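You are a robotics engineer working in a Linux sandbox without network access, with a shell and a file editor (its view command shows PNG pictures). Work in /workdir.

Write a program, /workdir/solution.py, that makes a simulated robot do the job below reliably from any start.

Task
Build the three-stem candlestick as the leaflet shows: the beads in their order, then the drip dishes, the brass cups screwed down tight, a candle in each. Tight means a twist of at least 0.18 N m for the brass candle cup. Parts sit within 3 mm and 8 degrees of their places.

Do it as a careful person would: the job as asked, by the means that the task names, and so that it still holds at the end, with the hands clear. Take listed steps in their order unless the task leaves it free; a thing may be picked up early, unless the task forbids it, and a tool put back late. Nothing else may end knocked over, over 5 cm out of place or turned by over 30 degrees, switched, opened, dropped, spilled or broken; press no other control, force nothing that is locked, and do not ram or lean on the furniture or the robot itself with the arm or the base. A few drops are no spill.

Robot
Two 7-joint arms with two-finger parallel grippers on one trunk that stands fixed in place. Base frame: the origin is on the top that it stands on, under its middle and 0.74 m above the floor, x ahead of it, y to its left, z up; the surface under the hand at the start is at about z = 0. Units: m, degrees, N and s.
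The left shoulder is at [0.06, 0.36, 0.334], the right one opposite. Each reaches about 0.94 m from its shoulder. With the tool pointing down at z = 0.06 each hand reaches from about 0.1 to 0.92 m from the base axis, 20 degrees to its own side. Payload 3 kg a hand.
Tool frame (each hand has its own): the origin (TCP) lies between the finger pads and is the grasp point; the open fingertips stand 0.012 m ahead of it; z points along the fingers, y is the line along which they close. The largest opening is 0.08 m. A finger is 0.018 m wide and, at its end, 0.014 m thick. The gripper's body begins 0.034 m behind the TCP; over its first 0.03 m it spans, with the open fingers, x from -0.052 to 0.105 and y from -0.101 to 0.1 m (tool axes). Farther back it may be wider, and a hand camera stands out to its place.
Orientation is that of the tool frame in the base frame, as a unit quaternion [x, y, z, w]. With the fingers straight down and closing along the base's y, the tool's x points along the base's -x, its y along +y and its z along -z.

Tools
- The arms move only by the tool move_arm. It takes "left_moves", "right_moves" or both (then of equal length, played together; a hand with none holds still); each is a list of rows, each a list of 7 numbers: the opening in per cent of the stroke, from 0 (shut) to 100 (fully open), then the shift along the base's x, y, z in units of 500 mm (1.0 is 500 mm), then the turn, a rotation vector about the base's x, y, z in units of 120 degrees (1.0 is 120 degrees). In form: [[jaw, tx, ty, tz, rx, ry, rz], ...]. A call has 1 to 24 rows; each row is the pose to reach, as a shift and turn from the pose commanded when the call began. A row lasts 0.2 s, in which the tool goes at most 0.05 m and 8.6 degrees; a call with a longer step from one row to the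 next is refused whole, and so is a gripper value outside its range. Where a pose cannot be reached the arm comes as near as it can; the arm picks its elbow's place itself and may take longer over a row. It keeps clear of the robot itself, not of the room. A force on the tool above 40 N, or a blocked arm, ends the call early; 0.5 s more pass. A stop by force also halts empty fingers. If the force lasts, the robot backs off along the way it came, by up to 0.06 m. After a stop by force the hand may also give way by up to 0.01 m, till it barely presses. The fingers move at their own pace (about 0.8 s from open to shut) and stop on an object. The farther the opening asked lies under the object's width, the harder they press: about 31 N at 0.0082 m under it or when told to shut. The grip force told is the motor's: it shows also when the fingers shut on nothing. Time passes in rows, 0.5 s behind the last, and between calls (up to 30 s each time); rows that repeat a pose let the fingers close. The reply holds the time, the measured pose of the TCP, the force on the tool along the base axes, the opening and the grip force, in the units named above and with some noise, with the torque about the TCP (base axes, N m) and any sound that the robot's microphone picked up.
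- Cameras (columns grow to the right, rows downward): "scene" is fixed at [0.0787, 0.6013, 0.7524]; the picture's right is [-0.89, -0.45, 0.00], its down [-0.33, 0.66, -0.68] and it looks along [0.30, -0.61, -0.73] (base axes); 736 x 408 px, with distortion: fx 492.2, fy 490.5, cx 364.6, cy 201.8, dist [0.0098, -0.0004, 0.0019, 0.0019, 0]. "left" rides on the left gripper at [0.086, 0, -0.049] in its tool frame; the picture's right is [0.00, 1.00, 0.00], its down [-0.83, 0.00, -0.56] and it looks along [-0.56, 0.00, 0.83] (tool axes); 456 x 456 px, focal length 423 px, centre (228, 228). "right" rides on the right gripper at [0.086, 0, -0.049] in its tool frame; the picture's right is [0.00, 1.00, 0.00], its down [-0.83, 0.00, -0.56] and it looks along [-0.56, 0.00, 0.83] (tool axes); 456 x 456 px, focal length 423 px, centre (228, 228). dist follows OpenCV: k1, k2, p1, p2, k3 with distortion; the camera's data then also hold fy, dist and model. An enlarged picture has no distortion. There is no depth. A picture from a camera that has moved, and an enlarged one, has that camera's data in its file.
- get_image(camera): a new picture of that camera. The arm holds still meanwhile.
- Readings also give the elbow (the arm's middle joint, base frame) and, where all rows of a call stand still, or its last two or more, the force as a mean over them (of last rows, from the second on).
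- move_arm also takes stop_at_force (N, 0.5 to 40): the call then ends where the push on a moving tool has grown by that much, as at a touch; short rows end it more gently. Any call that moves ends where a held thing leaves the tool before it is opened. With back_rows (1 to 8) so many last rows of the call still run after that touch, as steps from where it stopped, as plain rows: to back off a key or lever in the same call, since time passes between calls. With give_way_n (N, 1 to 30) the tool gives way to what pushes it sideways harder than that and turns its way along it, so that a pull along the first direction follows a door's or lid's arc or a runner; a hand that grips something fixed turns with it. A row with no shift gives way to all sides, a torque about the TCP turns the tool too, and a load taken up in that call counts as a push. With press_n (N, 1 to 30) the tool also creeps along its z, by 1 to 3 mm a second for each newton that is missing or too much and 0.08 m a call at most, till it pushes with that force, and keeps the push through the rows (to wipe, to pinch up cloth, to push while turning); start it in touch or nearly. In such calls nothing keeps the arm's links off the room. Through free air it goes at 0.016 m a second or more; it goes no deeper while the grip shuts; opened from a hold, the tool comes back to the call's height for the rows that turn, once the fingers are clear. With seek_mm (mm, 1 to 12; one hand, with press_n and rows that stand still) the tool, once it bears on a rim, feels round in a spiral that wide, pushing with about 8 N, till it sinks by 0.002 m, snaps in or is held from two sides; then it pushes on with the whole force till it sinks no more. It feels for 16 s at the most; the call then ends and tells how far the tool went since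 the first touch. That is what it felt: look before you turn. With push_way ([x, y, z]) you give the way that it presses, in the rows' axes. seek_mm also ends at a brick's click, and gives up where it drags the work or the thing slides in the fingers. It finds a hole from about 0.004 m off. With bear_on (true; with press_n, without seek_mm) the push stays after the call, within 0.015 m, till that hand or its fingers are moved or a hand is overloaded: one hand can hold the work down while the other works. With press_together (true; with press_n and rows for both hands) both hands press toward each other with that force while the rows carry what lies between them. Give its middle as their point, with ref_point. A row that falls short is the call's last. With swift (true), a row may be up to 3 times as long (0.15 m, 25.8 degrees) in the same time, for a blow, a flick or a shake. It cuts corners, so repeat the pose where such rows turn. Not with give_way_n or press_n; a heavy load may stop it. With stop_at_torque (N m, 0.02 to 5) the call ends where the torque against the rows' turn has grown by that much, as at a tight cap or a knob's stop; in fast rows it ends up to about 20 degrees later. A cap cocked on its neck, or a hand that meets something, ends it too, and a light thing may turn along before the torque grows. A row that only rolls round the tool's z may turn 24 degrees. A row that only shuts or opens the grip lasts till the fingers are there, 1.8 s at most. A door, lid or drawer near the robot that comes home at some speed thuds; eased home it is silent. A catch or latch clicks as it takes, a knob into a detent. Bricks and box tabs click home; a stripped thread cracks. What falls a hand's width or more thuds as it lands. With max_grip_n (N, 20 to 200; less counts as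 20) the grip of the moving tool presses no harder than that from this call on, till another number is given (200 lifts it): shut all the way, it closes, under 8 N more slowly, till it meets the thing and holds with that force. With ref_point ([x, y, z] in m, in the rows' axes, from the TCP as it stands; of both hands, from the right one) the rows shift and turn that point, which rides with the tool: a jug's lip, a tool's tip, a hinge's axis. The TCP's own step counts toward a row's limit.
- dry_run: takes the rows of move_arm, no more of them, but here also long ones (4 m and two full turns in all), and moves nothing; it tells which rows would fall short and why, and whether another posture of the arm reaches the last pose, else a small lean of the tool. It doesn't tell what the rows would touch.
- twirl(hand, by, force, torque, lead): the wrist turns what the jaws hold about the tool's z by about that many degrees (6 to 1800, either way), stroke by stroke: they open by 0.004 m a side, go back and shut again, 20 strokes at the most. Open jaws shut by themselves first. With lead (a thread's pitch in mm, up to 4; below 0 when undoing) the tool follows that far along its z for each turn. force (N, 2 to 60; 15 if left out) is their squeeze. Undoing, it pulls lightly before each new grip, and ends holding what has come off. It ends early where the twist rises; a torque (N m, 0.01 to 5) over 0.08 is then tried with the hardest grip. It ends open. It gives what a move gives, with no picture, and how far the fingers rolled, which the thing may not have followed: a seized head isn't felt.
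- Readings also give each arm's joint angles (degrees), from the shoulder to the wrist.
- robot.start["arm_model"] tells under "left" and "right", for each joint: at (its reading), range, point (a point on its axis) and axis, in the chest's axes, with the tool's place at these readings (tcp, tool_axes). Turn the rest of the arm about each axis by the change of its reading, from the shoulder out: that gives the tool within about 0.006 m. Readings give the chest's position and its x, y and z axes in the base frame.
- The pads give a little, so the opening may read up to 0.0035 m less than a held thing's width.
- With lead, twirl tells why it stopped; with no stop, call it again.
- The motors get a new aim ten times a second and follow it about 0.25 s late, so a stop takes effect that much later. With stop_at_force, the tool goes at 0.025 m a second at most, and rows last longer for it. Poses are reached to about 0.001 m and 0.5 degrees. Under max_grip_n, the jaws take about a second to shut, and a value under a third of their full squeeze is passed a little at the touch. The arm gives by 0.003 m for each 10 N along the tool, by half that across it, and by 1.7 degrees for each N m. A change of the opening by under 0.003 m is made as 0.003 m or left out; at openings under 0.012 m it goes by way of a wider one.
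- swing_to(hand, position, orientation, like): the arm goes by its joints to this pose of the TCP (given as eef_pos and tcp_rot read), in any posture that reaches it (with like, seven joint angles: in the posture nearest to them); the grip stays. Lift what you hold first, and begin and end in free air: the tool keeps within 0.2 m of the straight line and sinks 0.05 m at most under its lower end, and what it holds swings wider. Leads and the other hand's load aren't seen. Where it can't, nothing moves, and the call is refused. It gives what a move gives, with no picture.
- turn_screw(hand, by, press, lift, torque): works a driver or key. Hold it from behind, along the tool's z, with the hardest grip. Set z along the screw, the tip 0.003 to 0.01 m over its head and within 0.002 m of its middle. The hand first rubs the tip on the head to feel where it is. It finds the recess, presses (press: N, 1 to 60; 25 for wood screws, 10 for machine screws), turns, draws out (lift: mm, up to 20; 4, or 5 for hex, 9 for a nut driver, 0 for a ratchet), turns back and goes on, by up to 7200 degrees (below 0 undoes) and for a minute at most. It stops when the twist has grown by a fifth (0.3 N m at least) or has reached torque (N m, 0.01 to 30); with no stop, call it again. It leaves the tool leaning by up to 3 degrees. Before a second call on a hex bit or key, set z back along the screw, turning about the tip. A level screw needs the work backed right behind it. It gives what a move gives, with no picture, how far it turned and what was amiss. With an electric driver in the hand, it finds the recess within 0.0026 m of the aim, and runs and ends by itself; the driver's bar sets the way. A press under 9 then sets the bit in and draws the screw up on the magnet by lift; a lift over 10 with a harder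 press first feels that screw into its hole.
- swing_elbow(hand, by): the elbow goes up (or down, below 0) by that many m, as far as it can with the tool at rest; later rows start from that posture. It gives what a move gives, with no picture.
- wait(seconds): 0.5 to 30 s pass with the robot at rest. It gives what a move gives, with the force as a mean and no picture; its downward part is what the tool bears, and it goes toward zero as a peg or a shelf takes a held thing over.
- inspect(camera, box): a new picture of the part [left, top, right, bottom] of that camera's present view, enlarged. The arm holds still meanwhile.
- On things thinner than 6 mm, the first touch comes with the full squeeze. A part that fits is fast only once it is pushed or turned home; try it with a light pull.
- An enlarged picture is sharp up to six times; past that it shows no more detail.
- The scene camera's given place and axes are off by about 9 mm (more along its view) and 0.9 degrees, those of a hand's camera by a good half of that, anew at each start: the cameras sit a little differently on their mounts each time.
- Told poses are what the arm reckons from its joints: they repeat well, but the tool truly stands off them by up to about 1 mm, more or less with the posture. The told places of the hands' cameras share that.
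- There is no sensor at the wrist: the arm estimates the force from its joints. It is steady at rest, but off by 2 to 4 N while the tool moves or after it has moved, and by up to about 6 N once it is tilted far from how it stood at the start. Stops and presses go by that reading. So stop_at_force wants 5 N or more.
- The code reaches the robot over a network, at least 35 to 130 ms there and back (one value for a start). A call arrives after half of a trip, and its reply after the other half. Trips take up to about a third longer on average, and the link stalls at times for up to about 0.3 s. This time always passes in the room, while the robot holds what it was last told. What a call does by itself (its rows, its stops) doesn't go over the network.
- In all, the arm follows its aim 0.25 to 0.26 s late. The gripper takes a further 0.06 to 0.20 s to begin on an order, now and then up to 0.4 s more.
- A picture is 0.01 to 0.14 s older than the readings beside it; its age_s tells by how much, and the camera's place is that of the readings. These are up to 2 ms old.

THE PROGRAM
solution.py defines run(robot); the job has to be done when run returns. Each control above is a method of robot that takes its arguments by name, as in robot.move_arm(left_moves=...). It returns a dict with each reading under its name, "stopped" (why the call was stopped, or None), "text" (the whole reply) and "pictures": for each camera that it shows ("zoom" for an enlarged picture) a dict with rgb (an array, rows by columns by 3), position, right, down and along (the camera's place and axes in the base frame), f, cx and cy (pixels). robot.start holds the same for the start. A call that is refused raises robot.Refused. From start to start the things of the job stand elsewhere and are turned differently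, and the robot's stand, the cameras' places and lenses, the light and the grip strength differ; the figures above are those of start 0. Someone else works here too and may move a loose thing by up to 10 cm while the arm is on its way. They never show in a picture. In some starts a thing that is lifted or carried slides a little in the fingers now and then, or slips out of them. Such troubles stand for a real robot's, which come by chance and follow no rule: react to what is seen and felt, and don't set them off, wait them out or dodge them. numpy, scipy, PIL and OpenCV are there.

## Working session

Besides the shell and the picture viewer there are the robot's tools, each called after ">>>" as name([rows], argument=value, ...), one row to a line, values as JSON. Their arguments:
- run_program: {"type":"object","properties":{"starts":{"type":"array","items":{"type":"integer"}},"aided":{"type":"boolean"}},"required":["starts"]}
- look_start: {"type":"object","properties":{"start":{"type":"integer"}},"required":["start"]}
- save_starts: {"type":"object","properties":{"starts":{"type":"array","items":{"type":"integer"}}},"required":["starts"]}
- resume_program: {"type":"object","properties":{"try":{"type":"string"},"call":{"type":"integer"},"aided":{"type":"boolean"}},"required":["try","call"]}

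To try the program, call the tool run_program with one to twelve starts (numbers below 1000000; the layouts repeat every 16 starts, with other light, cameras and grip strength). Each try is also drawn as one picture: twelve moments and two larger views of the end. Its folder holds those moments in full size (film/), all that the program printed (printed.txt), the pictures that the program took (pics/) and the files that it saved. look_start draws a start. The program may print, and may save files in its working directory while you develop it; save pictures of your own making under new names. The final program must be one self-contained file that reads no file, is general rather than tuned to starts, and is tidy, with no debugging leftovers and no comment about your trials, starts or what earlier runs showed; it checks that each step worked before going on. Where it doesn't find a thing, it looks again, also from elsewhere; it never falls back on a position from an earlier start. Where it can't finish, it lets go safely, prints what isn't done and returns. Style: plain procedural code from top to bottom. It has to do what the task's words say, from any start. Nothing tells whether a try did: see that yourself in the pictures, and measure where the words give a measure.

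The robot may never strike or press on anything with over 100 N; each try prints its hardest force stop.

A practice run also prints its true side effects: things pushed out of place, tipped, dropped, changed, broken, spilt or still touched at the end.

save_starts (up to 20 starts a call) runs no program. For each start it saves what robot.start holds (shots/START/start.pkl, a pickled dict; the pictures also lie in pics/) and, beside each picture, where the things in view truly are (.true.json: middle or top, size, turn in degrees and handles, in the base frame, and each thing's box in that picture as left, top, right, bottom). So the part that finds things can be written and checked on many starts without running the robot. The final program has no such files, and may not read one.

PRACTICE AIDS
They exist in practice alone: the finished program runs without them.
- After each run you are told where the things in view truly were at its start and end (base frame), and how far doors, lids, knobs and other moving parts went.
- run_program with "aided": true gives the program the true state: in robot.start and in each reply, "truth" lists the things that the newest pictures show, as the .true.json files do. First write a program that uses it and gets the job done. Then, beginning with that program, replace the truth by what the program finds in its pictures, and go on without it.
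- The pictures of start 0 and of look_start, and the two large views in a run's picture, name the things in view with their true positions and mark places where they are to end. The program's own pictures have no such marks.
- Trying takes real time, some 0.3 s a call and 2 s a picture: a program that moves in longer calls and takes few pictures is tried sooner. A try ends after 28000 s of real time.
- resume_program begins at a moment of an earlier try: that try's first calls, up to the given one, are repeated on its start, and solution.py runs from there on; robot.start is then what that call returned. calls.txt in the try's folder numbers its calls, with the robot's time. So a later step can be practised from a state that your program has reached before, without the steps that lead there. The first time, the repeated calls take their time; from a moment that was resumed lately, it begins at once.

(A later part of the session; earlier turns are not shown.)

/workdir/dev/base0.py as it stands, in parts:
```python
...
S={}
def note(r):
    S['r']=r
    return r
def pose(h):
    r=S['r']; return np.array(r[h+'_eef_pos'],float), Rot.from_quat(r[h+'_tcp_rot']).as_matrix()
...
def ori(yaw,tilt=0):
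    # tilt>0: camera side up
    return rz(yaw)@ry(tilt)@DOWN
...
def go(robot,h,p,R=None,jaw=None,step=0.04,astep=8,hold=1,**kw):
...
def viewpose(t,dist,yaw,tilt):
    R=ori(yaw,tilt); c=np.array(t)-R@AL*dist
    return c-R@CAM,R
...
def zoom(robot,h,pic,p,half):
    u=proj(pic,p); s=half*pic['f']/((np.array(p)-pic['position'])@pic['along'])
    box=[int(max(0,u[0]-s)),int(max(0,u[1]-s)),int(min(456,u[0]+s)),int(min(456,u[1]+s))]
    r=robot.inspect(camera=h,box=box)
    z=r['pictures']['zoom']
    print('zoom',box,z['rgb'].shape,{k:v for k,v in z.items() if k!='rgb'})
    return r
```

```bash
cd /workdir; cut -c1-330 runs/003_start0/printed.txt | head -40; ls runs/003_start0 runs/003_start0/pics; head -5 runs/003_start0/calls.txt | cut -c1-300
cat > dev/mont.py <<'EOF'
import sys,cv2,numpy as np,os
def mont(files,out,cols=4,size=None):
    ims=[]
    for f in files:
        im=cv2.imread(f) if isinstance(f,str) else f
        if size: 
            s=size/max(im.shape[:2]); im=cv2.resize(im,None,fx=s,fy=s,interpolation=cv2.INTER_AREA)
        if isinstance(f,str): cv2.putText(im,os.path.basename(f)[:-4],(3,14),0,0.5,(0,255,255),1)
        ims.append(im)
    H=max(i.shape[0] for i in ims); W=max(i.shape[1] for i in ims)
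    rows=(len(ims)+cols-1)//cols
    o=np.zeros((rows*H,min(cols,len(ims))*W,3),np.uint8)
    for k,im in enumerate(ims): o[k//cols*H:k//cols*H+im.shape[0],k%cols*W:k%cols*W+im.shape[1]]=im
    cv2.imwrite(out,o)
if __name__=='__main__':
    mont(sys.argv[4:],sys.argv[1],int(sys.argv[2]),int(sys.argv[3]) or None)
EOF
python3 dev/mont.py view/m.png 4 0 $(ls runs/003_start0/pics/*zoom*.png | head -12)
```

```text
[{"name": "green barrel bead", "centre": [0.434, 0.318, 0.029], "size": [0.036, 0.036, 0.034], "yaw": -92.0, "tilt": 0, "foot_top_z": [0.012, 0.046]}, {"name": "blue round bead", "centre": [0.467, 0.07, 0.028], "size": [0.042, 0.042, 0.032], "yaw": 14.0, "tilt": 0, "foot_top_z": [0.012, 0.044]}, {"name": "drip dish", "centre": [
go right [ 0.35 -0.45  0.35] err [-0.3  0.2 -0.2] 0.2 [-19.9, -46.8, 2.3, 156.8, 1.9, 70.0, -19.1] [-0.6, 0.1, 0.4] 0.0799 []
t: 3.2
left_eef_pos: [0.4348, 0.3049, 0.3362]
left_tcp_rot: [-0.002, 1.0, 0.0, -0.001]
left_wrist_force: [0.1, -2.1, 1.1]
left_wrist_torque: [0.11, 0.0, 0.04]
left_grip_width: 0.0799
left_grip_force: 0.2
left_joint angles: [6.6, -30.1, 1.5, 147.8, 0.9, 62.4, 7.8]
left_elbow: [-0.0268, 0.3681, 0.649]
right_eef_pos: [0.3497, -0.4498, 0.3498]
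right_tcp_rot: [-0.001, 1.0, 0.001, 0.001]
right_wrist_force: [-0.6, 0.1, 0.4]
right_wrist_torque: [0.1, 0.11, -0.14]
right_grip_width: 0.0799
right_grip_force: 0.0
right_joint angles: [-19.9, -46.8, 2.3, 156.8, 1.9, 70.0, -19.1]
right_elbow: [-0.103, -0.298, 0.61]
right joints allow a turn about the tool's z of: [190.0, -250.0]
chest position: [-0.0002, -0.0, 0.3339]
chest axes: [[1.0, -0.0001, 0.0], [0.0001, 1.0, 0.0], [0.0, 0.0, 1.0]]
go left [0.38 0.   0.22] err [-0.4 -0.3 -0.2] 0.12 [-6.2, -10.4, 57.2, 148.8, -27.2, 23.4, 75.6] [0.8, 0.3, 0.4] 0.0799 []
dict_keys(['stopped', 'text', 'taken', 'truth', 'pictures'])
taken
go left [0.2932 0.     0.2597] err [0.6 0.2 0.2] 0.47 [19.1, -18.5, 37.8, 146.1, 14.4, 49.6, 45.8] [-0.4, -1.8, 0.3] 0.0799 []
zoom [181, 212, 276, 307] (456, 456, 3) {'position': array([ 0.2074, -0.0005,  0.3089]), 'right': array([0.0043, 1.    , 0.0031]), 'down': array([ 0.8254, -0.0053,  0.5645]), 'along': array([ 5.645e-01,  1.000e-04, -8.254e-01]), 'f': 2028.8, 'cx': 225.6, 'cy': 76.8, 'age_s': 0.041}
zoom [144, 140, 313, 309] (456, 456, 3) {'position': array([ 0.2074, -0.0005,  0.309 ]), 'right': array([0.0043, 1.    , 0.0032]), 'down': array([ 0.8254, -0.0053,  0.5645]), 'along': array([ 5.645e-01,  2.000e-04, -8.254e-01]), 'f': 1140.4, 'cx': 226.7, 'cy': 237.4, 'age_s': 0.022}
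go left [0.3802 0.318  0.1872] err [-0.5  0.1  0.2] 0.51 [1.3, -25.2, 7.4, 168.6, 5.4, 36.7, 4.2] [-0.3, -2.0, 0.8] 0.0799 []
zoom [169, 169, 287, 287] (456, 456, 3) {'position': array([0.2935, 0.3163, 0.2372]), 'right': array([-8.9e-03,  1.0e+00,  3.0e-04]), 'down': array([0.8292, 0.0073, 0.5589]), 'along': array([ 0.5588,  0.0052, -0.8293]), 'f': 1633.3, 'cx': 228.0, 'cy': 228.0, 'age_s': 0.028}
go left [0.4132 0.07   0.1862] err [ 0.4 -0.2 -0.1] 0.26 [11.7, -1.8, 27.8, 145.0, 1.6, 36.5, 38.3] [-0.8, -1.1, 1.5] 0.0799 []
zoom [171, 167, 289, 285] (456, 456, 3) {'position': array([0.327 , 0.0688, 0.2352]), 'right': array([-0.0022,  1.    , -0.0032]), 'down': array([0.8273, 0.0037, 0.5618]), 'along': array([ 0.5618, -0.0014, -0.8273]), 'f': 1633.3, 'cx': 220.3, 'cy': 235.7, 'age_s': 0.023}
go left [0.2212 0.049  0.1782] err [ 0.1  0.9 -0.3] 0.47 [30.0, -21.4, 37.2, 163.7, 22.0, 35.8, 46.6] [0.5, -0.9, 0.8] 0.0799 []
zoom [169, 168, 287, 286] (456, 456, 3) {'position': array([0.1352, 0.0492, 0.2272]), 'right': array([0.0056, 1.    , 0.0023]), 'down': array([ 0.8279, -0.0059,  0.5609]), 'along': array([ 0.5609, -0.0012, -0.8279]), 'f': 1633.3, 'cx': 228.0, 'cy': 231.9, 'age_s': 0.026}
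go left [0.3072 0.172  0.1862] err [-0.6 -0.7 -0. ] 0.11 [20.5, -28.7, 21.1, 170.4, 16.4, 37.9, 26.1] [-0.8, -2.4, -0.2] 0.0799 []
zoom [171, 168, 289, 286] (456, 456, 3) {'position': array([0.2204, 0.17  , 0.2357]), 'right': array([-0.0011,  1.    ,  0.001 ]), 'down': array([8.279e-01, 4.000e-04, 5.609e-01]), 'along': array([ 0.5609,  0.0015, -0.8279]), 'f': 1633.3, 'cx': 220.3, 'cy': 231.9, 'age_s': 0.018}
go left [0.3142 0.26   0.1812] err [0.7 0.  0.3] 0.16 [-19.8, -50.4, 55.4, 173.6, 51.6, 54.2, -13.5] [-1.0, -1.9, 0.3] 0.0799 []
zoom [170, 165, 289, 284] (456, 456, 3) {'position': array([0.2286, 0.2591, 0.2308]), 'right': array([ 1.0e-04,  1.0e+00, -1.5e-03]), 'down': array([8.266e-01, 7.000e-04, 5.628e-01]), 'along': array([ 0.5628, -0.0013, -0.8266]), 'f': 1619.6, 'cx': 222.3, 'cy': 241.4, 'age_s': 0.023}
go left [ 0.2262 -0.175   0.2112] err [-1.  -0.1 -0.5] 0.2 [-35.4, -41.6, 101.6, 120.3, 48.2, 60.4, 41.1] [0.6, -1.0, -0.2] 0.0799 []
zoom [127, 126, 330, 329] (456, 456, 3) {'position': array([ 0.1391, -0.1762,  0.26  ]), 'right': array([-0.0026,  1.    ,  0.0012]), 'down': array([0.8263, 0.0015, 0.5633]), 'along': array([ 0.5633,  0.0024, -0.8263]), 'f': 949.4, 'cx': 226.9, 'cy': 229.1, 'age_s': 0.023}
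runs/003_start0:
calls.txt
film
film.png
pics
printed.txt
solution.py

runs/003_start0/pics:
000_left.json
000_left.png
000_right.json
000_right.png
000_scene.json
000_scene.png
004_left.json
004_left.png
005_zoom.json
005_zoom.png
007_left.json
007_left.png
008_zoom.json
008_zoom.png
009_zoom.json
009_zoom.png
011_left.json
011_left.png
012_zoom.json
012_zoom.png
015_left.json
015_left.png
016_zoom.json
016_zoom.png
018_left.json
018_left.png
019_zoom.json
019_zoom.png
021_left.json
021_left.png
022_zoom.json
022_zoom.png
025_left.json
025_left.png
026_zoom.json
026_zoom.png
028_left.json
028_left.png
029_zoom.json
029_zoom.png
032_left.json
032_left.png
033_zoom.json
033_zoom.png
035_left.json
035_left.png
036_zoom.json
036_zoom.png
038_left.json
038_left.png
039_zoom.json
039_zoom.png
1 3.2 s move_arm
2 5.8 s move_arm
3 5.8 s get_image
4 5.9 s inspect
5 7.5 s move_arm
```

View /workdir/view/m.png

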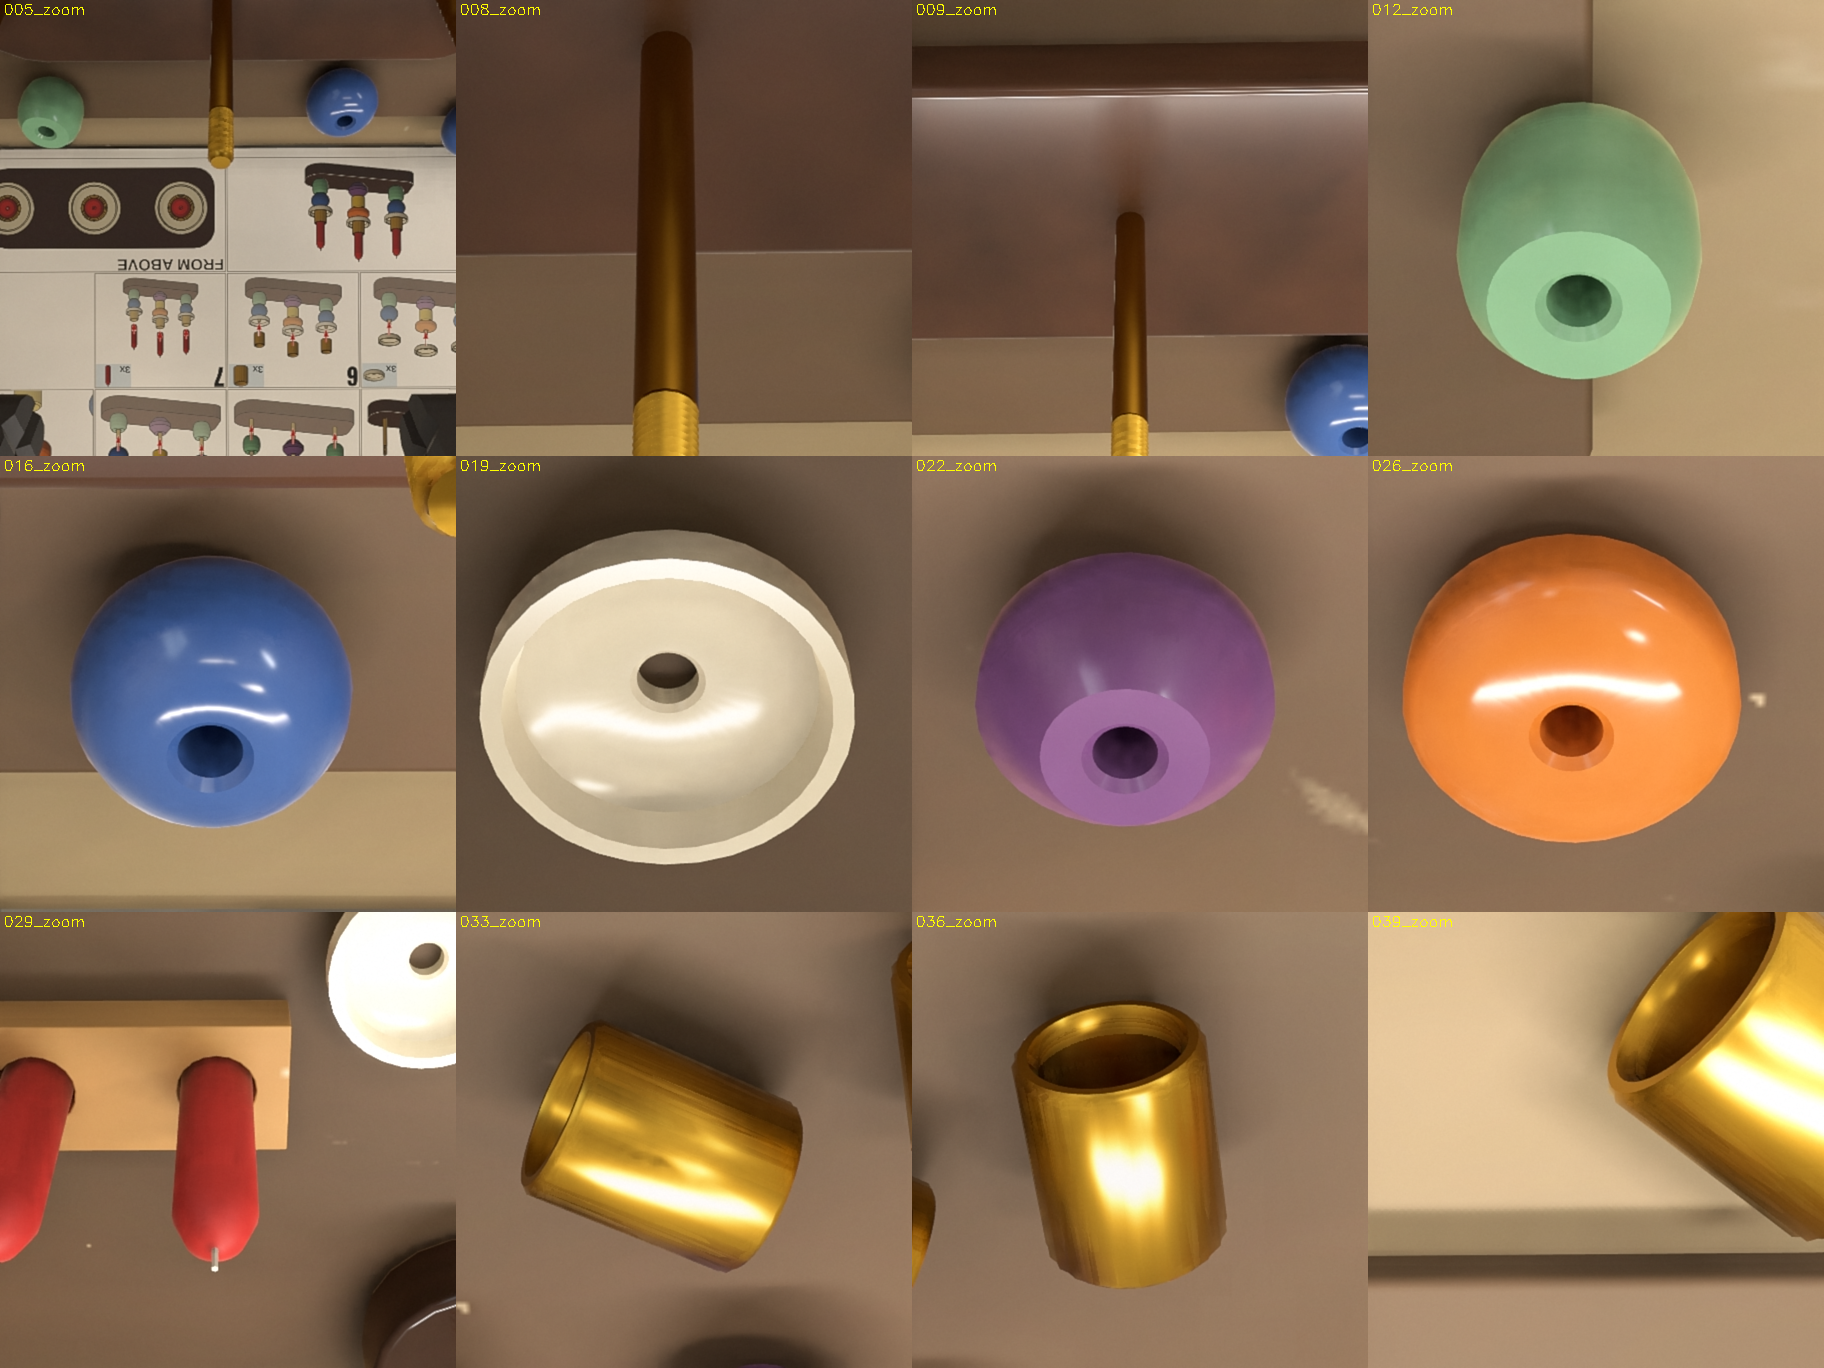

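View /workdir/runs/003_start0/film.png

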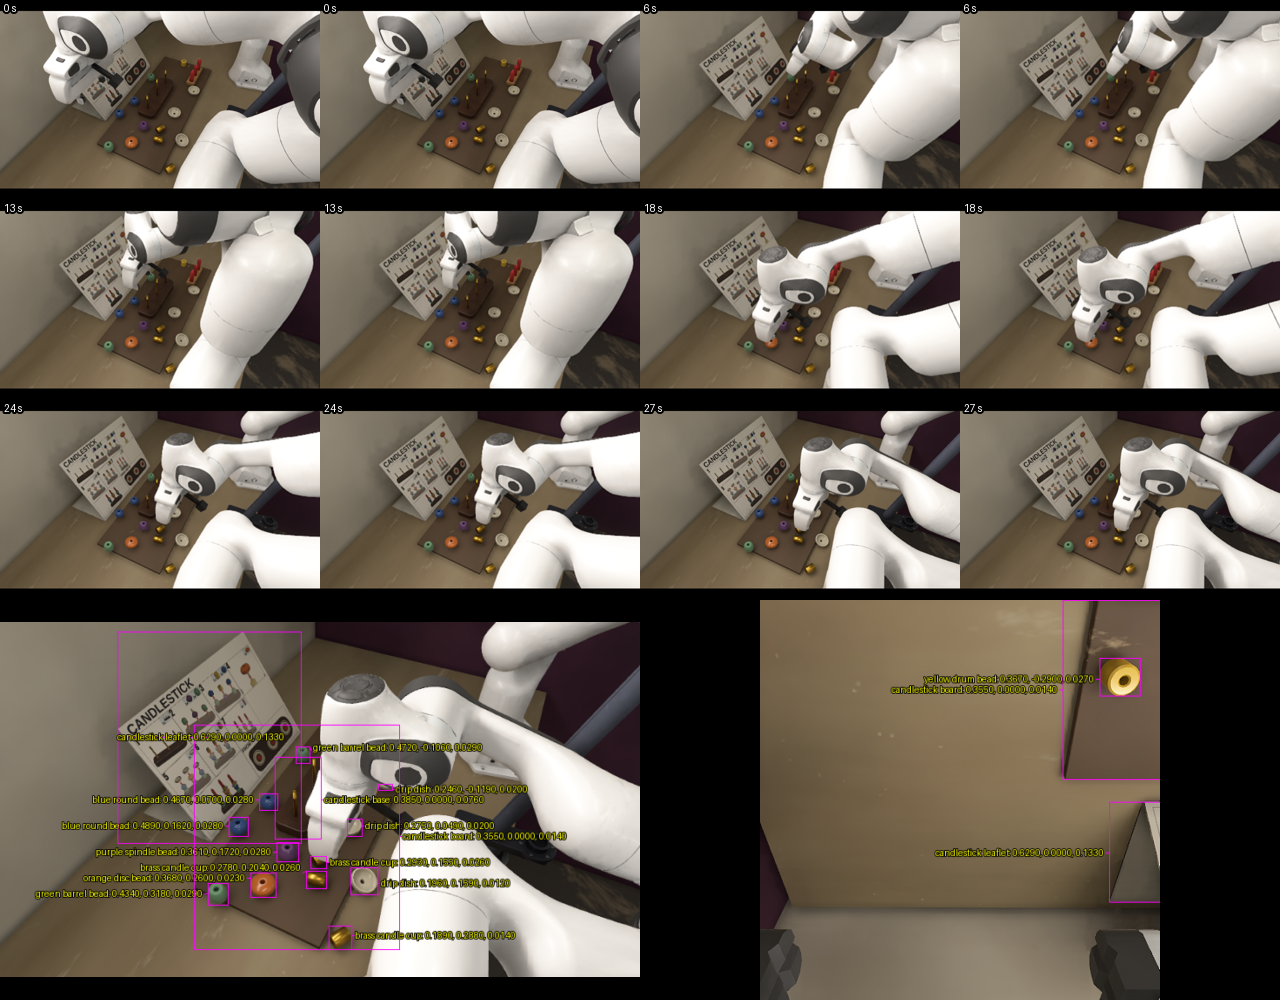

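```bash
cd /workdir; sed -i "s/^    print('zoom',box.*$//" dev/base0.py; cat dev/base0.py > solution.py; cat >> solution.py <<'EOF'
def run(robot):
    note(robot.start)
    r=go(robot,'right',[0.35,-0.45,0.35],ori(0))
    r=go(robot,'left',[0.33,0.0,0.30],ori(0,-25))
    r=robot.get_image(camera='left')
    for o in r['truth']:
        if 'candlestick' in o['name']: print(o)
    for b in ([0,100,228,328],[228,100,456,328],[0,220,228,448],[228,220,456,448]):
        robot.inspect(camera='left',box=b)
    for yaw,tilt,d in((0,0,0.3),(0,-25,0.25),(-60,0,0.3),(60,0,0.3),(0,34,0.25)):
        p,R=viewpose([0.385,0,0.1],d,yaw,tilt)
        go(robot,'left',p,R)
        r=robot.get_image(camera='left'); pic=r['pictures']['left']
        zoom(robot,'left',pic,[0.385,0,0.13],0.025)
    # look at the other gripper
    go(robot,'left',[0.35,0.3,0.33],ori(0))
    go(robot,'right',[0.35,-0.2,0.25],ori(0))
    go(robot,'left',[0.35,0.15,0.30],ori(-90,-56))
    robot.get_image(camera='left')
    go(robot,'right',[0.35,-0.2,0.25],ori(90))
    robot.get_image(camera='left')
    go(robot,'right',[0.35,-0.2,0.25],ori(0),jaw=35)
    go(robot,'left',[0.35,0.32,0.35],ori(-90,-56))
    robot.get_image(camera='left')
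    go(robot,'right',[0.35,-0.2,0.25],ori(-90))
    robot.get_image(camera='left')
    print(S['r']['text'])
EOF
```

```text
(no output)
```

>>> run_program(starts=[0], aided=true)

```text
start 0: the program ran to its end; ended at 39 s after 33 calls; force stops 0; side effects: none; picture: runs/004_start0/film.png
truly, at the start (base frame, m): green barrel bead middle [0.434, 0.318, 0.029], turned -92.0 degrees; blue round bead middle [0.467, 0.07, 0.028], turned 14.0 degrees; drip dish middle [0.275, 0.049, 0.02], turned 88.0 degrees; purple spindle bead middle [0.361, 0.172, 0.028], turned 43.0 degrees; yellow drum bead middle [0.367, -0.29, 0.027], turned -1.0 degrees; orange disc bead middle [0.368, 0.26, 0.023], turned -157.0 degrees; drip dish middle [0.196, 0.159, 0.012], turned -102.0 degrees; green barrel bead middle [0.472, -0.106, 0.029], turned -157.0 degrees; blue round bead middle [0.489, 0.162, 0.028], turned 164.0 degrees; drip dish middle [0.246, -0.119, 0.02], turned -80.0 degrees; red candle middle [0.28, -0.175, 0.053], turned -90.0 degrees; red candle middle [0.28, -0.225, 0.053], turned -90.0 degrees; red candle middle [0.28, -0.275, 0.053], turned -90.0 degrees; brass candle cup middle [0.293, 0.155, 0.026], turned 0.0 degrees; brass candle cup middle [0.278, 0.204, 0.026], turned -4.0 degrees; brass candle cup middle [0.189, 0.288, 0.014], turned 58.0 degrees
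truly, at the end (base frame, m): blue round bead middle [0.467, 0.07, 0.028], turned 14.0 degrees; purple spindle bead middle [0.361, 0.172, 0.028], turned 43.0 degrees; yellow drum bead middle [0.367, -0.29, 0.027], turned -1.0 degrees; orange disc bead middle [0.368, 0.26, 0.023], turned -157.0 degrees; green barrel bead middle [0.472, -0.106, 0.029], turned -157.0 degrees; drip dish middle [0.246, -0.119, 0.02], turned -80.0 degrees; red candle middle [0.28, -0.175, 0.053], turned -90.0 degrees; red candle middle [0.28, -0.225, 0.053], turned -90.0 degrees; red candle middle [0.28, -0.275, 0.053], turned -90.0 degrees; candlestick base middle [0.385, 0.0, 0.076], turned -90.0 degrees; candlestick board middle [0.355, 0.0, 0.014], turned -90.0 degrees; candlestick leaflet middle [0.629, 0.0, 0.133], turned -90.0 degrees
0, 70.0, -19.2] [-0.5, 0.1, 0.2] 0.0799 []
go left [0.33 0.   0.3 ] err [-0.1 -0.4  0.3] 0.13 [11.5, -28.9, 47.1, 150.3, -0.4, 36.3, 57.8] [0.2, 0.3, -0.4] 0.0799 []
go left [0.3032 0.     0.2997] err [-0.2  0.3 -0.2] 0.46 [19.6, -21.2, 35.0, 142.1, 14.5, 56.3, 44.3] [-1.1, -1.8, 0.4] 0.0799 []
go left [0.2693 0.     0.2207] err [ 0.6 -0.  -0.1] 0.21 [11.0, -26.9, 58.3, 158.6, -0.5, 26.6, 68.8] [0.0, -0.4, -1.0] 0.0799 []
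go left [0.3441 0.0708 0.2997] err [-0.2  0.4 -0.1] 0.36 [33.6, -23.1, 11.4, 147.3, 5.7, 55.6, -18.8] [0.2, -1.4, -0.5] 0.0799 []
go left [ 0.3441 -0.0708  0.2997] err [ 0.5 -0.5  0.2] 0.32 [21.3, -3.8, 34.9, 127.2, 2.8, 56.2, 114.5] [-1.0, -1.1, -0.5] 0.0799 []
go left [0.4289 0.     0.2613] err [-0.3  0.6 -0.1] 0.24 [12.8, 16.1, 26.1, 109.2, 13.9, 83.3, 34.6] [0.4, -2.0, 0.3] 0.0799 []
go left [0.35 0.3  0.33] err [-0.4 -0.6 -0.5] 0.2 [2.5, -48.1, 8.5, 160.1, 6.9, 67.9, 5.6] [0.6, -1.9, -0.2] 0.0799 []
go right [ 0.35 -0.2   0.25] err [-0.1 -0.3  0.5] 0.16 [-0.6, -37.6, 31.8, 162.5, 23.6, 53.2, 10.8] [-0.6, 0.1, -0.6] 0.0799 []
go left [0.35 0.15 0.3 ] err [ 0.3  0.3 -0.1] 0.38 [50.3, -44.6, -32.6, 169.7, 51.8, 37.8, -108.0] [1.1, -0.4, -0.2] 0.0799 []
go right [ 0.35 -0.2   0.25] err [ 0.2 -0.1  0.1] 0.14 [16.5, -33.5, 13.3, 163.2, 9.8, 50.0, -68.5] [-1.5, 0.6, -0.9] 0.0799 []
go right [ 0.35 -0.2   0.25] err [ 0.3  0.6 -0.9] 0.11 [-0.4, -37.2, 31.6, 162.5, 23.6, 52.8, 11.0] [-1.2, -0.6, -1.1] 0.0281 []
go left [0.35 0.32 0.35] err [-0.1 -0.3  0.1] 0.19 [22.9, -53.1, -42.6, 162.0, 24.5, 69.6, -104.5] [0.1, -0.9, 0.4] 0.0799 []
go right [ 0.35 -0.2   0.25] err [-0.1 -0.1  0.2] 0.23 [-17.4, -46.5, 48.6, 160.9, 38.7, 60.5, 89.1] [0.2, -0.1, -1.1] 0.0281 []
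t: 38.8
left_eef_pos: [0.3498, 0.3198, 0.3501]
left_tcp_rot: [0.625, 0.625, -0.331, 0.331]
left_wrist_force: [0.1, -0.9, 0.3]
left_wrist_torque: [0.03, 0.01, -0.11]
left_grip_width: 0.0799
left_grip_force: 0.1
left_joint angles: [22.8, -53.1, -42.6, 162.0, 24.5, 69.7, -104.5]
left_elbow: [-0.1182, 0.495, 0.572]
right_eef_pos: [0.3499, -0.2001, 0.2502]
right_tcp_rot: [0.708, 0.706, -0.001, -0.001]
right_wrist_force: [0.2, -0.1, -1.1]
right_wrist_torque: [0.09, -0.06, -0.09]
right_grip_width: 0.0281
right_grip_force: 0.1
right_joint angles: [-17.4, -46.5, 48.6, 160.9, 38.7, 60.5, 89.1]
right_elbow: [-0.1041, -0.244, 0.591]
right joints allow a turn about the tool's z of: [40.0, -360.0]
chest position: [-0.0002, -0.0, 0.3339]
chest axes: [[1.0, 0.0, 0.0], [0.0, 1.0, 0.0], [0.0, 0.0, 1.0]]
```

```bash
cd /workdir; grep candlestick runs/004_start0/printed.txt; ls runs/004_start0/pics/*.png | xargs -n1 basename | tr '\n' ' '; python3 - <<'EOF'
import cv2,glob,sys
sys.path.insert(0,'dev')
from mont import mont
z=sorted(glob.glob('runs/004_start0/pics/*zoom.png'))
l=sorted(glob.glob('runs/004_start0/pics/*left.png'))
mont([cv2.imread(f)[::-1,::-1].copy() for f in [z[3],z[2],z[1],z[0]]],'view/m.png',2)
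mont(l[2:6]+z[4:8]+l[-4:],'view/m2.png',4)
EOF
```

```text
000_left.png 000_right.png 000_scene.png 004_left.png 005_zoom.png 006_zoom.png 007_zoom.png 008_zoom.png 010_left.png 011_zoom.png 013_left.png 014_zoom.png 017_left.png 018_zoom.png 020_left.png 021_zoom.png 024_left.png 025_zoom.png 030_left.png 032_left.png 036_left.png 039_left.png 
```

View /workdir/view/m.png

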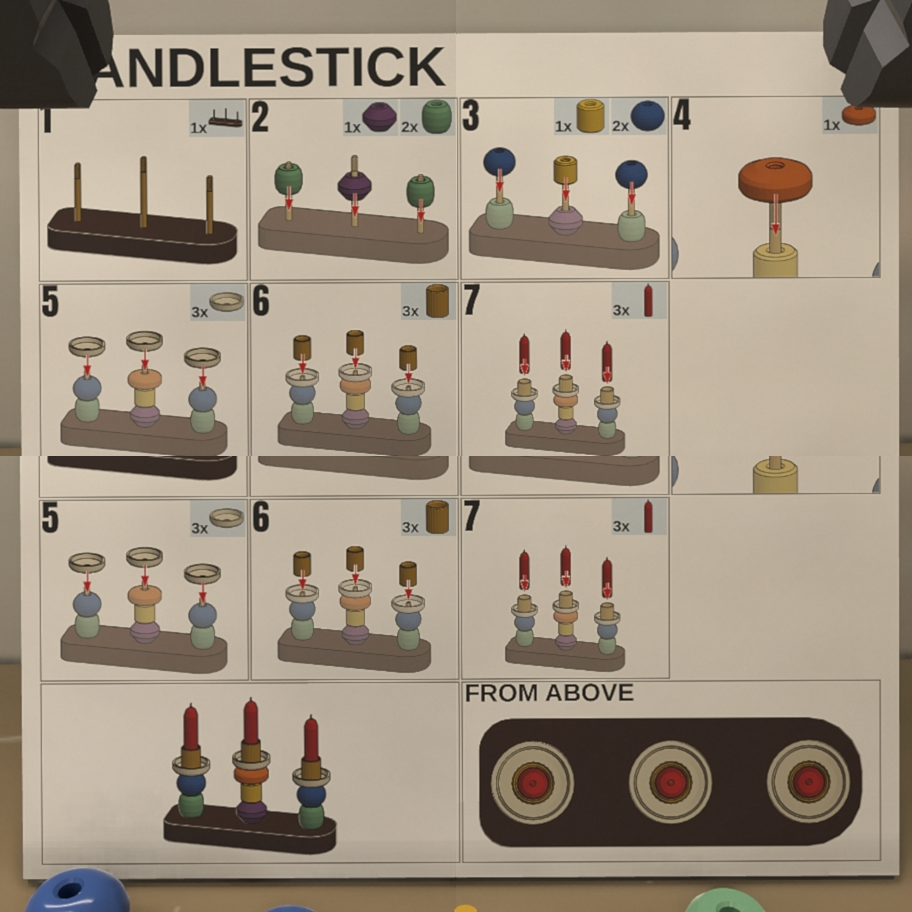

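View /workdir/view/m2.png

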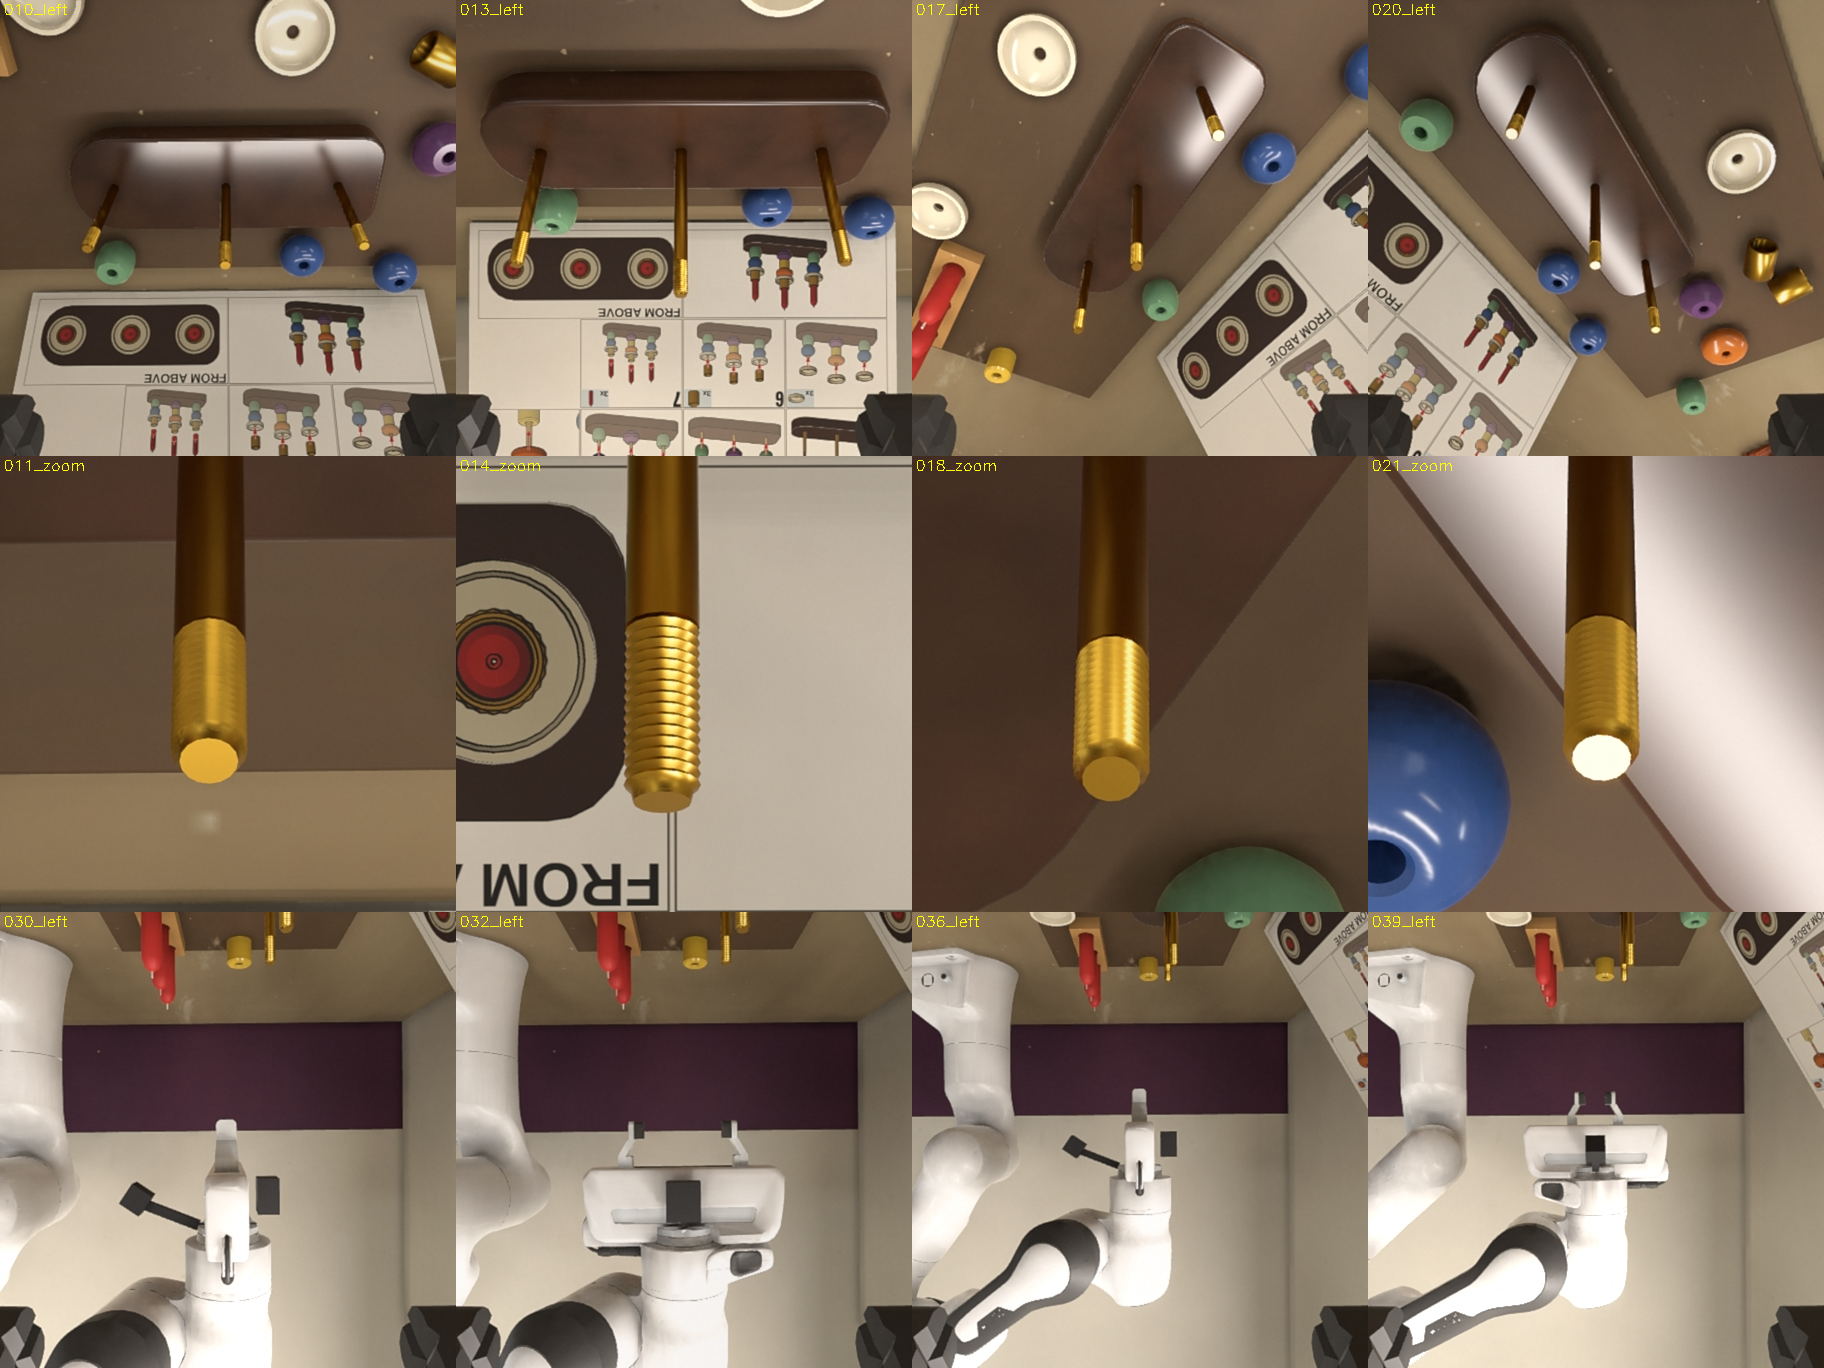

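```bash
cd /workdir
cat > dev/kin.py <<'EOF'
import numpy as np
from scipy.spatial.transform import Rotation as Rot
ARM={}
def load_arms(start):
    for h,m in start['arm_model'].items():
        ax=np.array(m['axis']); ax/=np.linalg.norm(ax,axis=1,keepdims=True)
        C=np.array(start['chest axes']).T; c=np.array(start['chest position'])
        ARM[h]=dict(at=np.radians(m['at']),lim=np.radians(m['range']),pt=np.array(m['point'])@C.T+c,ax=ax@C.T,tcp=C@np.array(m['tcp'])+c,R=C@Rot.from_matrix(np.array(m['tool_axes']).T).as_matrix())
def fk(h,q):
    m=ARM[h]; q=np.atleast_2d(q); n=len(q)
    R=np.tile(np.eye(3),(n,1,1)); t=np.zeros((n,3)); P=[];A=[]
    for j in range(7):
        P.append(R@m['pt'][j]+t); A.append(R@m['ax'][j])
        R=R@Rot.from_rotvec(np.outer(q[:,j]-m['at'][j],m['ax'][j])).as_matrix()
        t=P[-1]-R@m['pt'][j]
    return R@m['tcp']+t,R@m['R'],np.stack(P,1),np.stack(A,1)
def ik(h,p,R,q,iters=60):
    lim=ARM[h]['lim']; q=np.array(np.atleast_2d(q),float)
    for it in range(iters):
        p1,R1,P,A=fk(h,q)
        e=np.hstack([p-p1,0.3*Rot.from_matrix(R@R1.transpose(0,2,1)).as_rotvec()])
        J=np.concatenate([np.cross(A,p1[:,None]-P),0.3*A],2)
        dq=(J@np.linalg.solve(J.transpose(0,2,1)@J+1e-3*np.eye(6),e[...,None]))[...,0]
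        dq/=np.maximum(1,np.abs(dq).max(1,keepdims=True)/0.4)
        q=np.clip(q+dq,lim[:,0]+0.03,lim[:,1]-0.03)
    return q,np.linalg.norm(e,axis=1)
EOF
python3 - <<'EOF'
import sys,pickle,numpy as np
sys.path.insert(0,'dev')
from kin import *
s=pickle.load(open('shots/0/start.pkl','rb')); load_arms(s)
np.set_printoptions(precision=4,suppress=True)
print(fk('left',np.radians([22.8, -53.1, -42.6, 162.0, 24.5, 69.7, -104.5]))[0],[0.3498, 0.3198, 0.3501])
print(fk('right',np.radians([-17.4, -46.5, 48.6, 160.9, 38.7, 60.5, 89.1]))[0],[0.3499, -0.2001, 0.2502])
for h in ('left','right'):
    p,R,P,A=fk(h,np.radians([0,0,0,90,0,90,0])); print(h,p,R,P,A,sep='\n')
EOF
cat dev/base0.py dev/kin.py > solution.py; cat >> solution.py <<'EOF'
import time
def swing(robot,h,q):
    p,R,_,_=fk(h,np.radians(q)); t0=S['r']['t']; w=time.time()
    try:
        r=note(robot.swing_to(hand=h,position=[float(x) for x in p[0]],orientation=[float(x) for x in Rot.from_matrix(R[0]).as_quat()],like=[float(x) for x in q]))
        print('swing',h,q,'->',r[h+'_joint angles'],'err',np.round((np.array(r[h+'_eef_pos'])-p[0])*1000,1),'dt',round(r['t']-t0,1),'wall',round(time.time()-w,1),r['stopped'],[k for k in r if k not in robot.start],r['text'][:80].replace('\n',' | '))
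    except robot.Refused as e: print('refused',q,e)
def run(robot):
    note(robot.start); load_arms(robot.start)
    swing(robot,'right',[-20,-45,0,150,0,75,-20])
    swing(robot,'left',[0,-45,0,150,0,75,0])
    swing(robot,'left',[-60,-45,0,150,0,75,0])
    swing(robot,'left',[-60,-45,0,150,0,75,-170])
    swing(robot,'left',[-60,-45,0,150,0,75,100])
    swing(robot,'left',[-62,-45,0,150,0,75,100])
    swing(robot,'left',[-80,-45,0,150,0,75,0])
    swing(robot,'right',[60,0,0,110,0,70,0])
    p,R=pose('right')
    for i in range(2):
        go(robot,'right',p+[0,0,-0.1]); go(robot,'right',p)
    swing(robot,'right',[20,10,50,110,0,70,0])
    p,R=pose('right')
    for i in range(2):
        go(robot,'right',p+[0,0,0.05]); go(robot,'right',p)
    swing(robot,'right',[70,0,0,100,0,80,0])
    for tgt,yaw in (([0.044,0.248,0.014],90),([0.044,0.248,0.014],0),([0.044,0.23,0.014],90),([0.044,0.2,0.014],90),([0.188,0.34,0.014],0),([0.087,0.114,0.014],90),([0.087,0.114,0.014],0)):
        p0,R0=pose('right'); w=Rot.from_matrix(ori(yaw)@R0.T).as_rotvec(degrees=True)/120
        rows=[[50,*((np.array(tgt)+[0,0,dz]-p0)/0.5),*w] for dz in (0.2,0.1,0.05,0)]
        r=robot.dry_run(right_moves=[[float(x) for x in a] for a in rows]); print(tgt,yaw,{k:v for k,v in r.items() if k not in('truth',)})
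    w=time.time(); robot.get_image(camera='scene'); print(time.time()-w)
    w=time.time(); robot.get_image(camera='left'); print(time.time()-w)
    w=time.time(); robot.inspect(camera='left',box=[0,0,200,200]); print(time.time()-w)
    import os; print(os.getcwd(),os.cpu_count())
EOF
```

```text
[[0.3497 0.3204 0.3499]] [0.3498, 0.3198, 0.3501]
[[ 0.3497 -0.1999  0.2504]] [0.3499, -0.2001, 0.2502]
left
[[0.6142 0.3602 0.5255]]
[[[-1.     -0.0002 -0.    ]
  [-0.0002  1.     -0.0001]
  [ 0.     -0.0001 -1.    ]]]
[[[0.0597 0.36   0.3339]
  [0.0597 0.36   0.3339]
  [0.0597 0.36   0.6499]
  [0.1422 0.3601 0.6499]
  [0.5262 0.3601 0.7324]
  [0.5262 0.3601 0.7324]
  [0.6142 0.3602 0.6255]]]
[[[ 0.      0.     -1.    ]
  [-0.0003  1.      0.    ]
  [-0.0001 -0.     -1.    ]
  [-0.0003  1.      0.    ]
  [-1.     -0.0003 -0.    ]
  [-0.0003  1.     -0.0001]
  [ 0.      0.0001  1.    ]]]
right
[[ 0.6145 -0.3597  0.5254]]
[[[-1.     -0.0006 -0.0001]
  [-0.0006  1.     -0.    ]
  [ 0.0001 -0.     -1.    ]]]
[[[ 0.0599 -0.36    0.3339]
  [ 0.0599 -0.36    0.3339]
  [ 0.0599 -0.36    0.65  ]
  [ 0.1425 -0.3599  0.6499]
  [ 0.5265 -0.3598  0.7324]
  [ 0.5265 -0.3598  0.7324]
  [ 0.6145 -0.3596  0.6254]]]
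[[[ 0.      0.      1.    ]
  [-0.0005  1.      0.    ]
  [ 0.0001 -0.      1.    ]
  [-0.0006  1.      0.    ]
  [ 1.      0.0005 -0.0001]
  [-0.0005  1.     -0.0001]
  [-0.0001 -0.     -1.    ]]]
```

>>> run_program(starts=[13], aided=true)

```text
start 13: the program ran to its end; ended at 39 s after 28 calls; force stops 0; side effects: none; picture: runs/005_start13/film.png
truly, at the start (base frame, m): green barrel bead middle [0.4, 0.27, 0.029], turned -90.0 degrees; blue round bead middle [0.296, -0.183, 0.028], turned 147.0 degrees; drip dish middle [0.22, 0.09, 0.02], turned -90.0 degrees; purple spindle bead middle [0.325, 0.19, 0.028], turned -90.0 degrees; yellow drum bead middle [0.475, -0.278, 0.015], turned -91.0 degrees; orange disc bead middle [0.325, 0.27, 0.023], turned -90.0 degrees; drip dish middle [0.158, 0.006, 0.017], turned 106.0 degrees; green barrel bead middle [0.417, -0.045, 0.029], turned 64.0 degrees; blue round bead middle [0.421, 0.092, 0.028], turned -64.0 degrees; drip dish middle [0.131, -0.147, 0.008], turned 140.0 degrees; red candle middle [0.23, -0.175, 0.053], turned -90.0 degrees; red candle middle [0.23, -0.225, 0.053], turned -90.0 degrees; red candle middle [0.23, -0.275, 0.053], turned -90.0 degrees; brass candle cup middle [0.087, 0.114, 0.014], turned 3.0 degrees; brass candle cup middle [0.044, 0.248, 0.014], turned 168.0 degrees; brass candle cup middle [0.271, 0.267, 0.026], turned -160.0 degrees
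truly, at the end (base frame, m): green barrel bead middle [0.4, 0.27, 0.029], turned -90.0 degrees; blue round bead middle [0.296, -0.183, 0.028], turned 147.0 degrees; drip dish middle [0.22, 0.09, 0.02], turned -90.0 degrees; purple spindle bead middle [0.325, 0.19, 0.028], turned -90.0 degrees; orange disc bead middle [0.325, 0.27, 0.023], turned -90.0 degrees; drip dish middle [0.158, 0.006, 0.017], turned 106.0 degrees; drip dish middle [0.131, -0.147, 0.008], turned 140.0 degrees; red candle middle [0.23, -0.175, 0.053], turned -90.0 degrees; red candle middle [0.23, -0.225, 0.053], turned -90.0 degrees; red candle middle [0.23, -0.275, 0.053], turned -90.0 degrees; brass candle cup middle [0.087, 0.114, 0.014], turned 3.0 degrees; brass candle cup middle [0.044, 0.248, 0.014], turned 168.0 degrees; brass candle cup middle [0.271, 0.267, 0.026], turned -160.0 degrees; candlestick base middle [0.335, 0.0, 0.076], turned -90.0 degrees; candlestick board middle [0.305, 0.0, 0.014], turned -90.0 degrees; orange t-shirt middle [0.314, 0.582, 0.032], its own corners (two of the hem, then the upper outer ends) [[0.309, 0.661, 0.001], [0.319, 0.589, 0.001], [0.216, 0.532, 0.001], [0.391, 0.637, 0.001]], the middle of its top edge [0.292, 0.498, 0.005], 21% lying open
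d would fall short: row 1, 2, 3, 4 (row 1: the arm would meet the other arm; short by 0.189 m and 17.0 degrees; no clear posture reaches the last pose from here)', 'right hand would fall short': 'row 1, 2, 3, 4 (row 1: the arm would meet the other arm; short by 0.189 m and 17.0 degrees; no clear posture reaches the last pose from here)', 'pictures': {}}
[0.044, 0.248, 0.014] 0 {'stopped': None, 'text': 'right hand would fall short: row 1, 2, 3, 4 (row 1: the arm would meet the other arm; short by 0.196 m and 55.0 degrees; no clear posture reaches the last pose from here)', 'right hand would fall short': 'row 1, 2, 3, 4 (row 1: the arm would meet the other arm; short by 0.196 m and 55.0 degrees; no clear posture reaches the last pose from here)', 'pictures': {}}
[0.044, 0.23, 0.014] 90 {'stopped': None, 'text': 'right hand would fall short: row 1, 2, 3, 4 (row 1: the arm would meet the other arm; short by 0.175 m and 16.0 degrees; no clear posture reaches the last pose from here; it does with the tool turned by [30.0, 0.0, 0.0] degrees about the base axes)', 'right hand would fall short': 'row 1, 2, 3, 4 (row 1: the arm would meet the other arm; short by 0.175 m and 16.0 degrees; no clear posture reaches the last pose from here; it does with the tool turned by [30.0, 0.0, 0.0] degrees about the base axes)', 'pictures': {}}
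[0.044, 0.2, 0.014] 90 {'stopped': None, 'text': 'right hand would fall short: row 1, 2, 3, 4 (row 1: the arm would meet the other arm; short by 0.151 m and 15.0 degrees; another posture of the arm reaches the last pose)', 'right hand would fall short': 'row 1, 2, 3, 4 (row 1: the arm would meet the other arm; short by 0.151 m and 15.0 degrees; another posture of the arm reaches the last pose)', 'pictures': {}}
[0.188, 0.34, 0.014] 0 {'stopped': None, 'text': 'right hand would fall short: row 1, 2, 3, 4 (row 1: the arm would meet the other arm; short by 0.174 m and 57.0 degrees; no clear posture reaches the last pose from here)', 'right hand would fall short': 'row 1, 2, 3, 4 (row 1: the arm would meet the other arm; short by 0.174 m and 57.0 degrees; no clear posture reaches the last pose from here)', 'pictures': {}}
[0.087, 0.114, 0.014] 90 {'stopped': None, 'text': 'every row is in reach', 'every row is in reach': '', 'pictures': {}}
[0.087, 0.114, 0.014] 0 {'stopped': None, 'text': 'every row is in reach', 'every row is in reach': '', 'pictures': {}}
0.6581940650939941
0.5211014747619629
0.3284921646118164
/workdir/runs/005_start13 2
```

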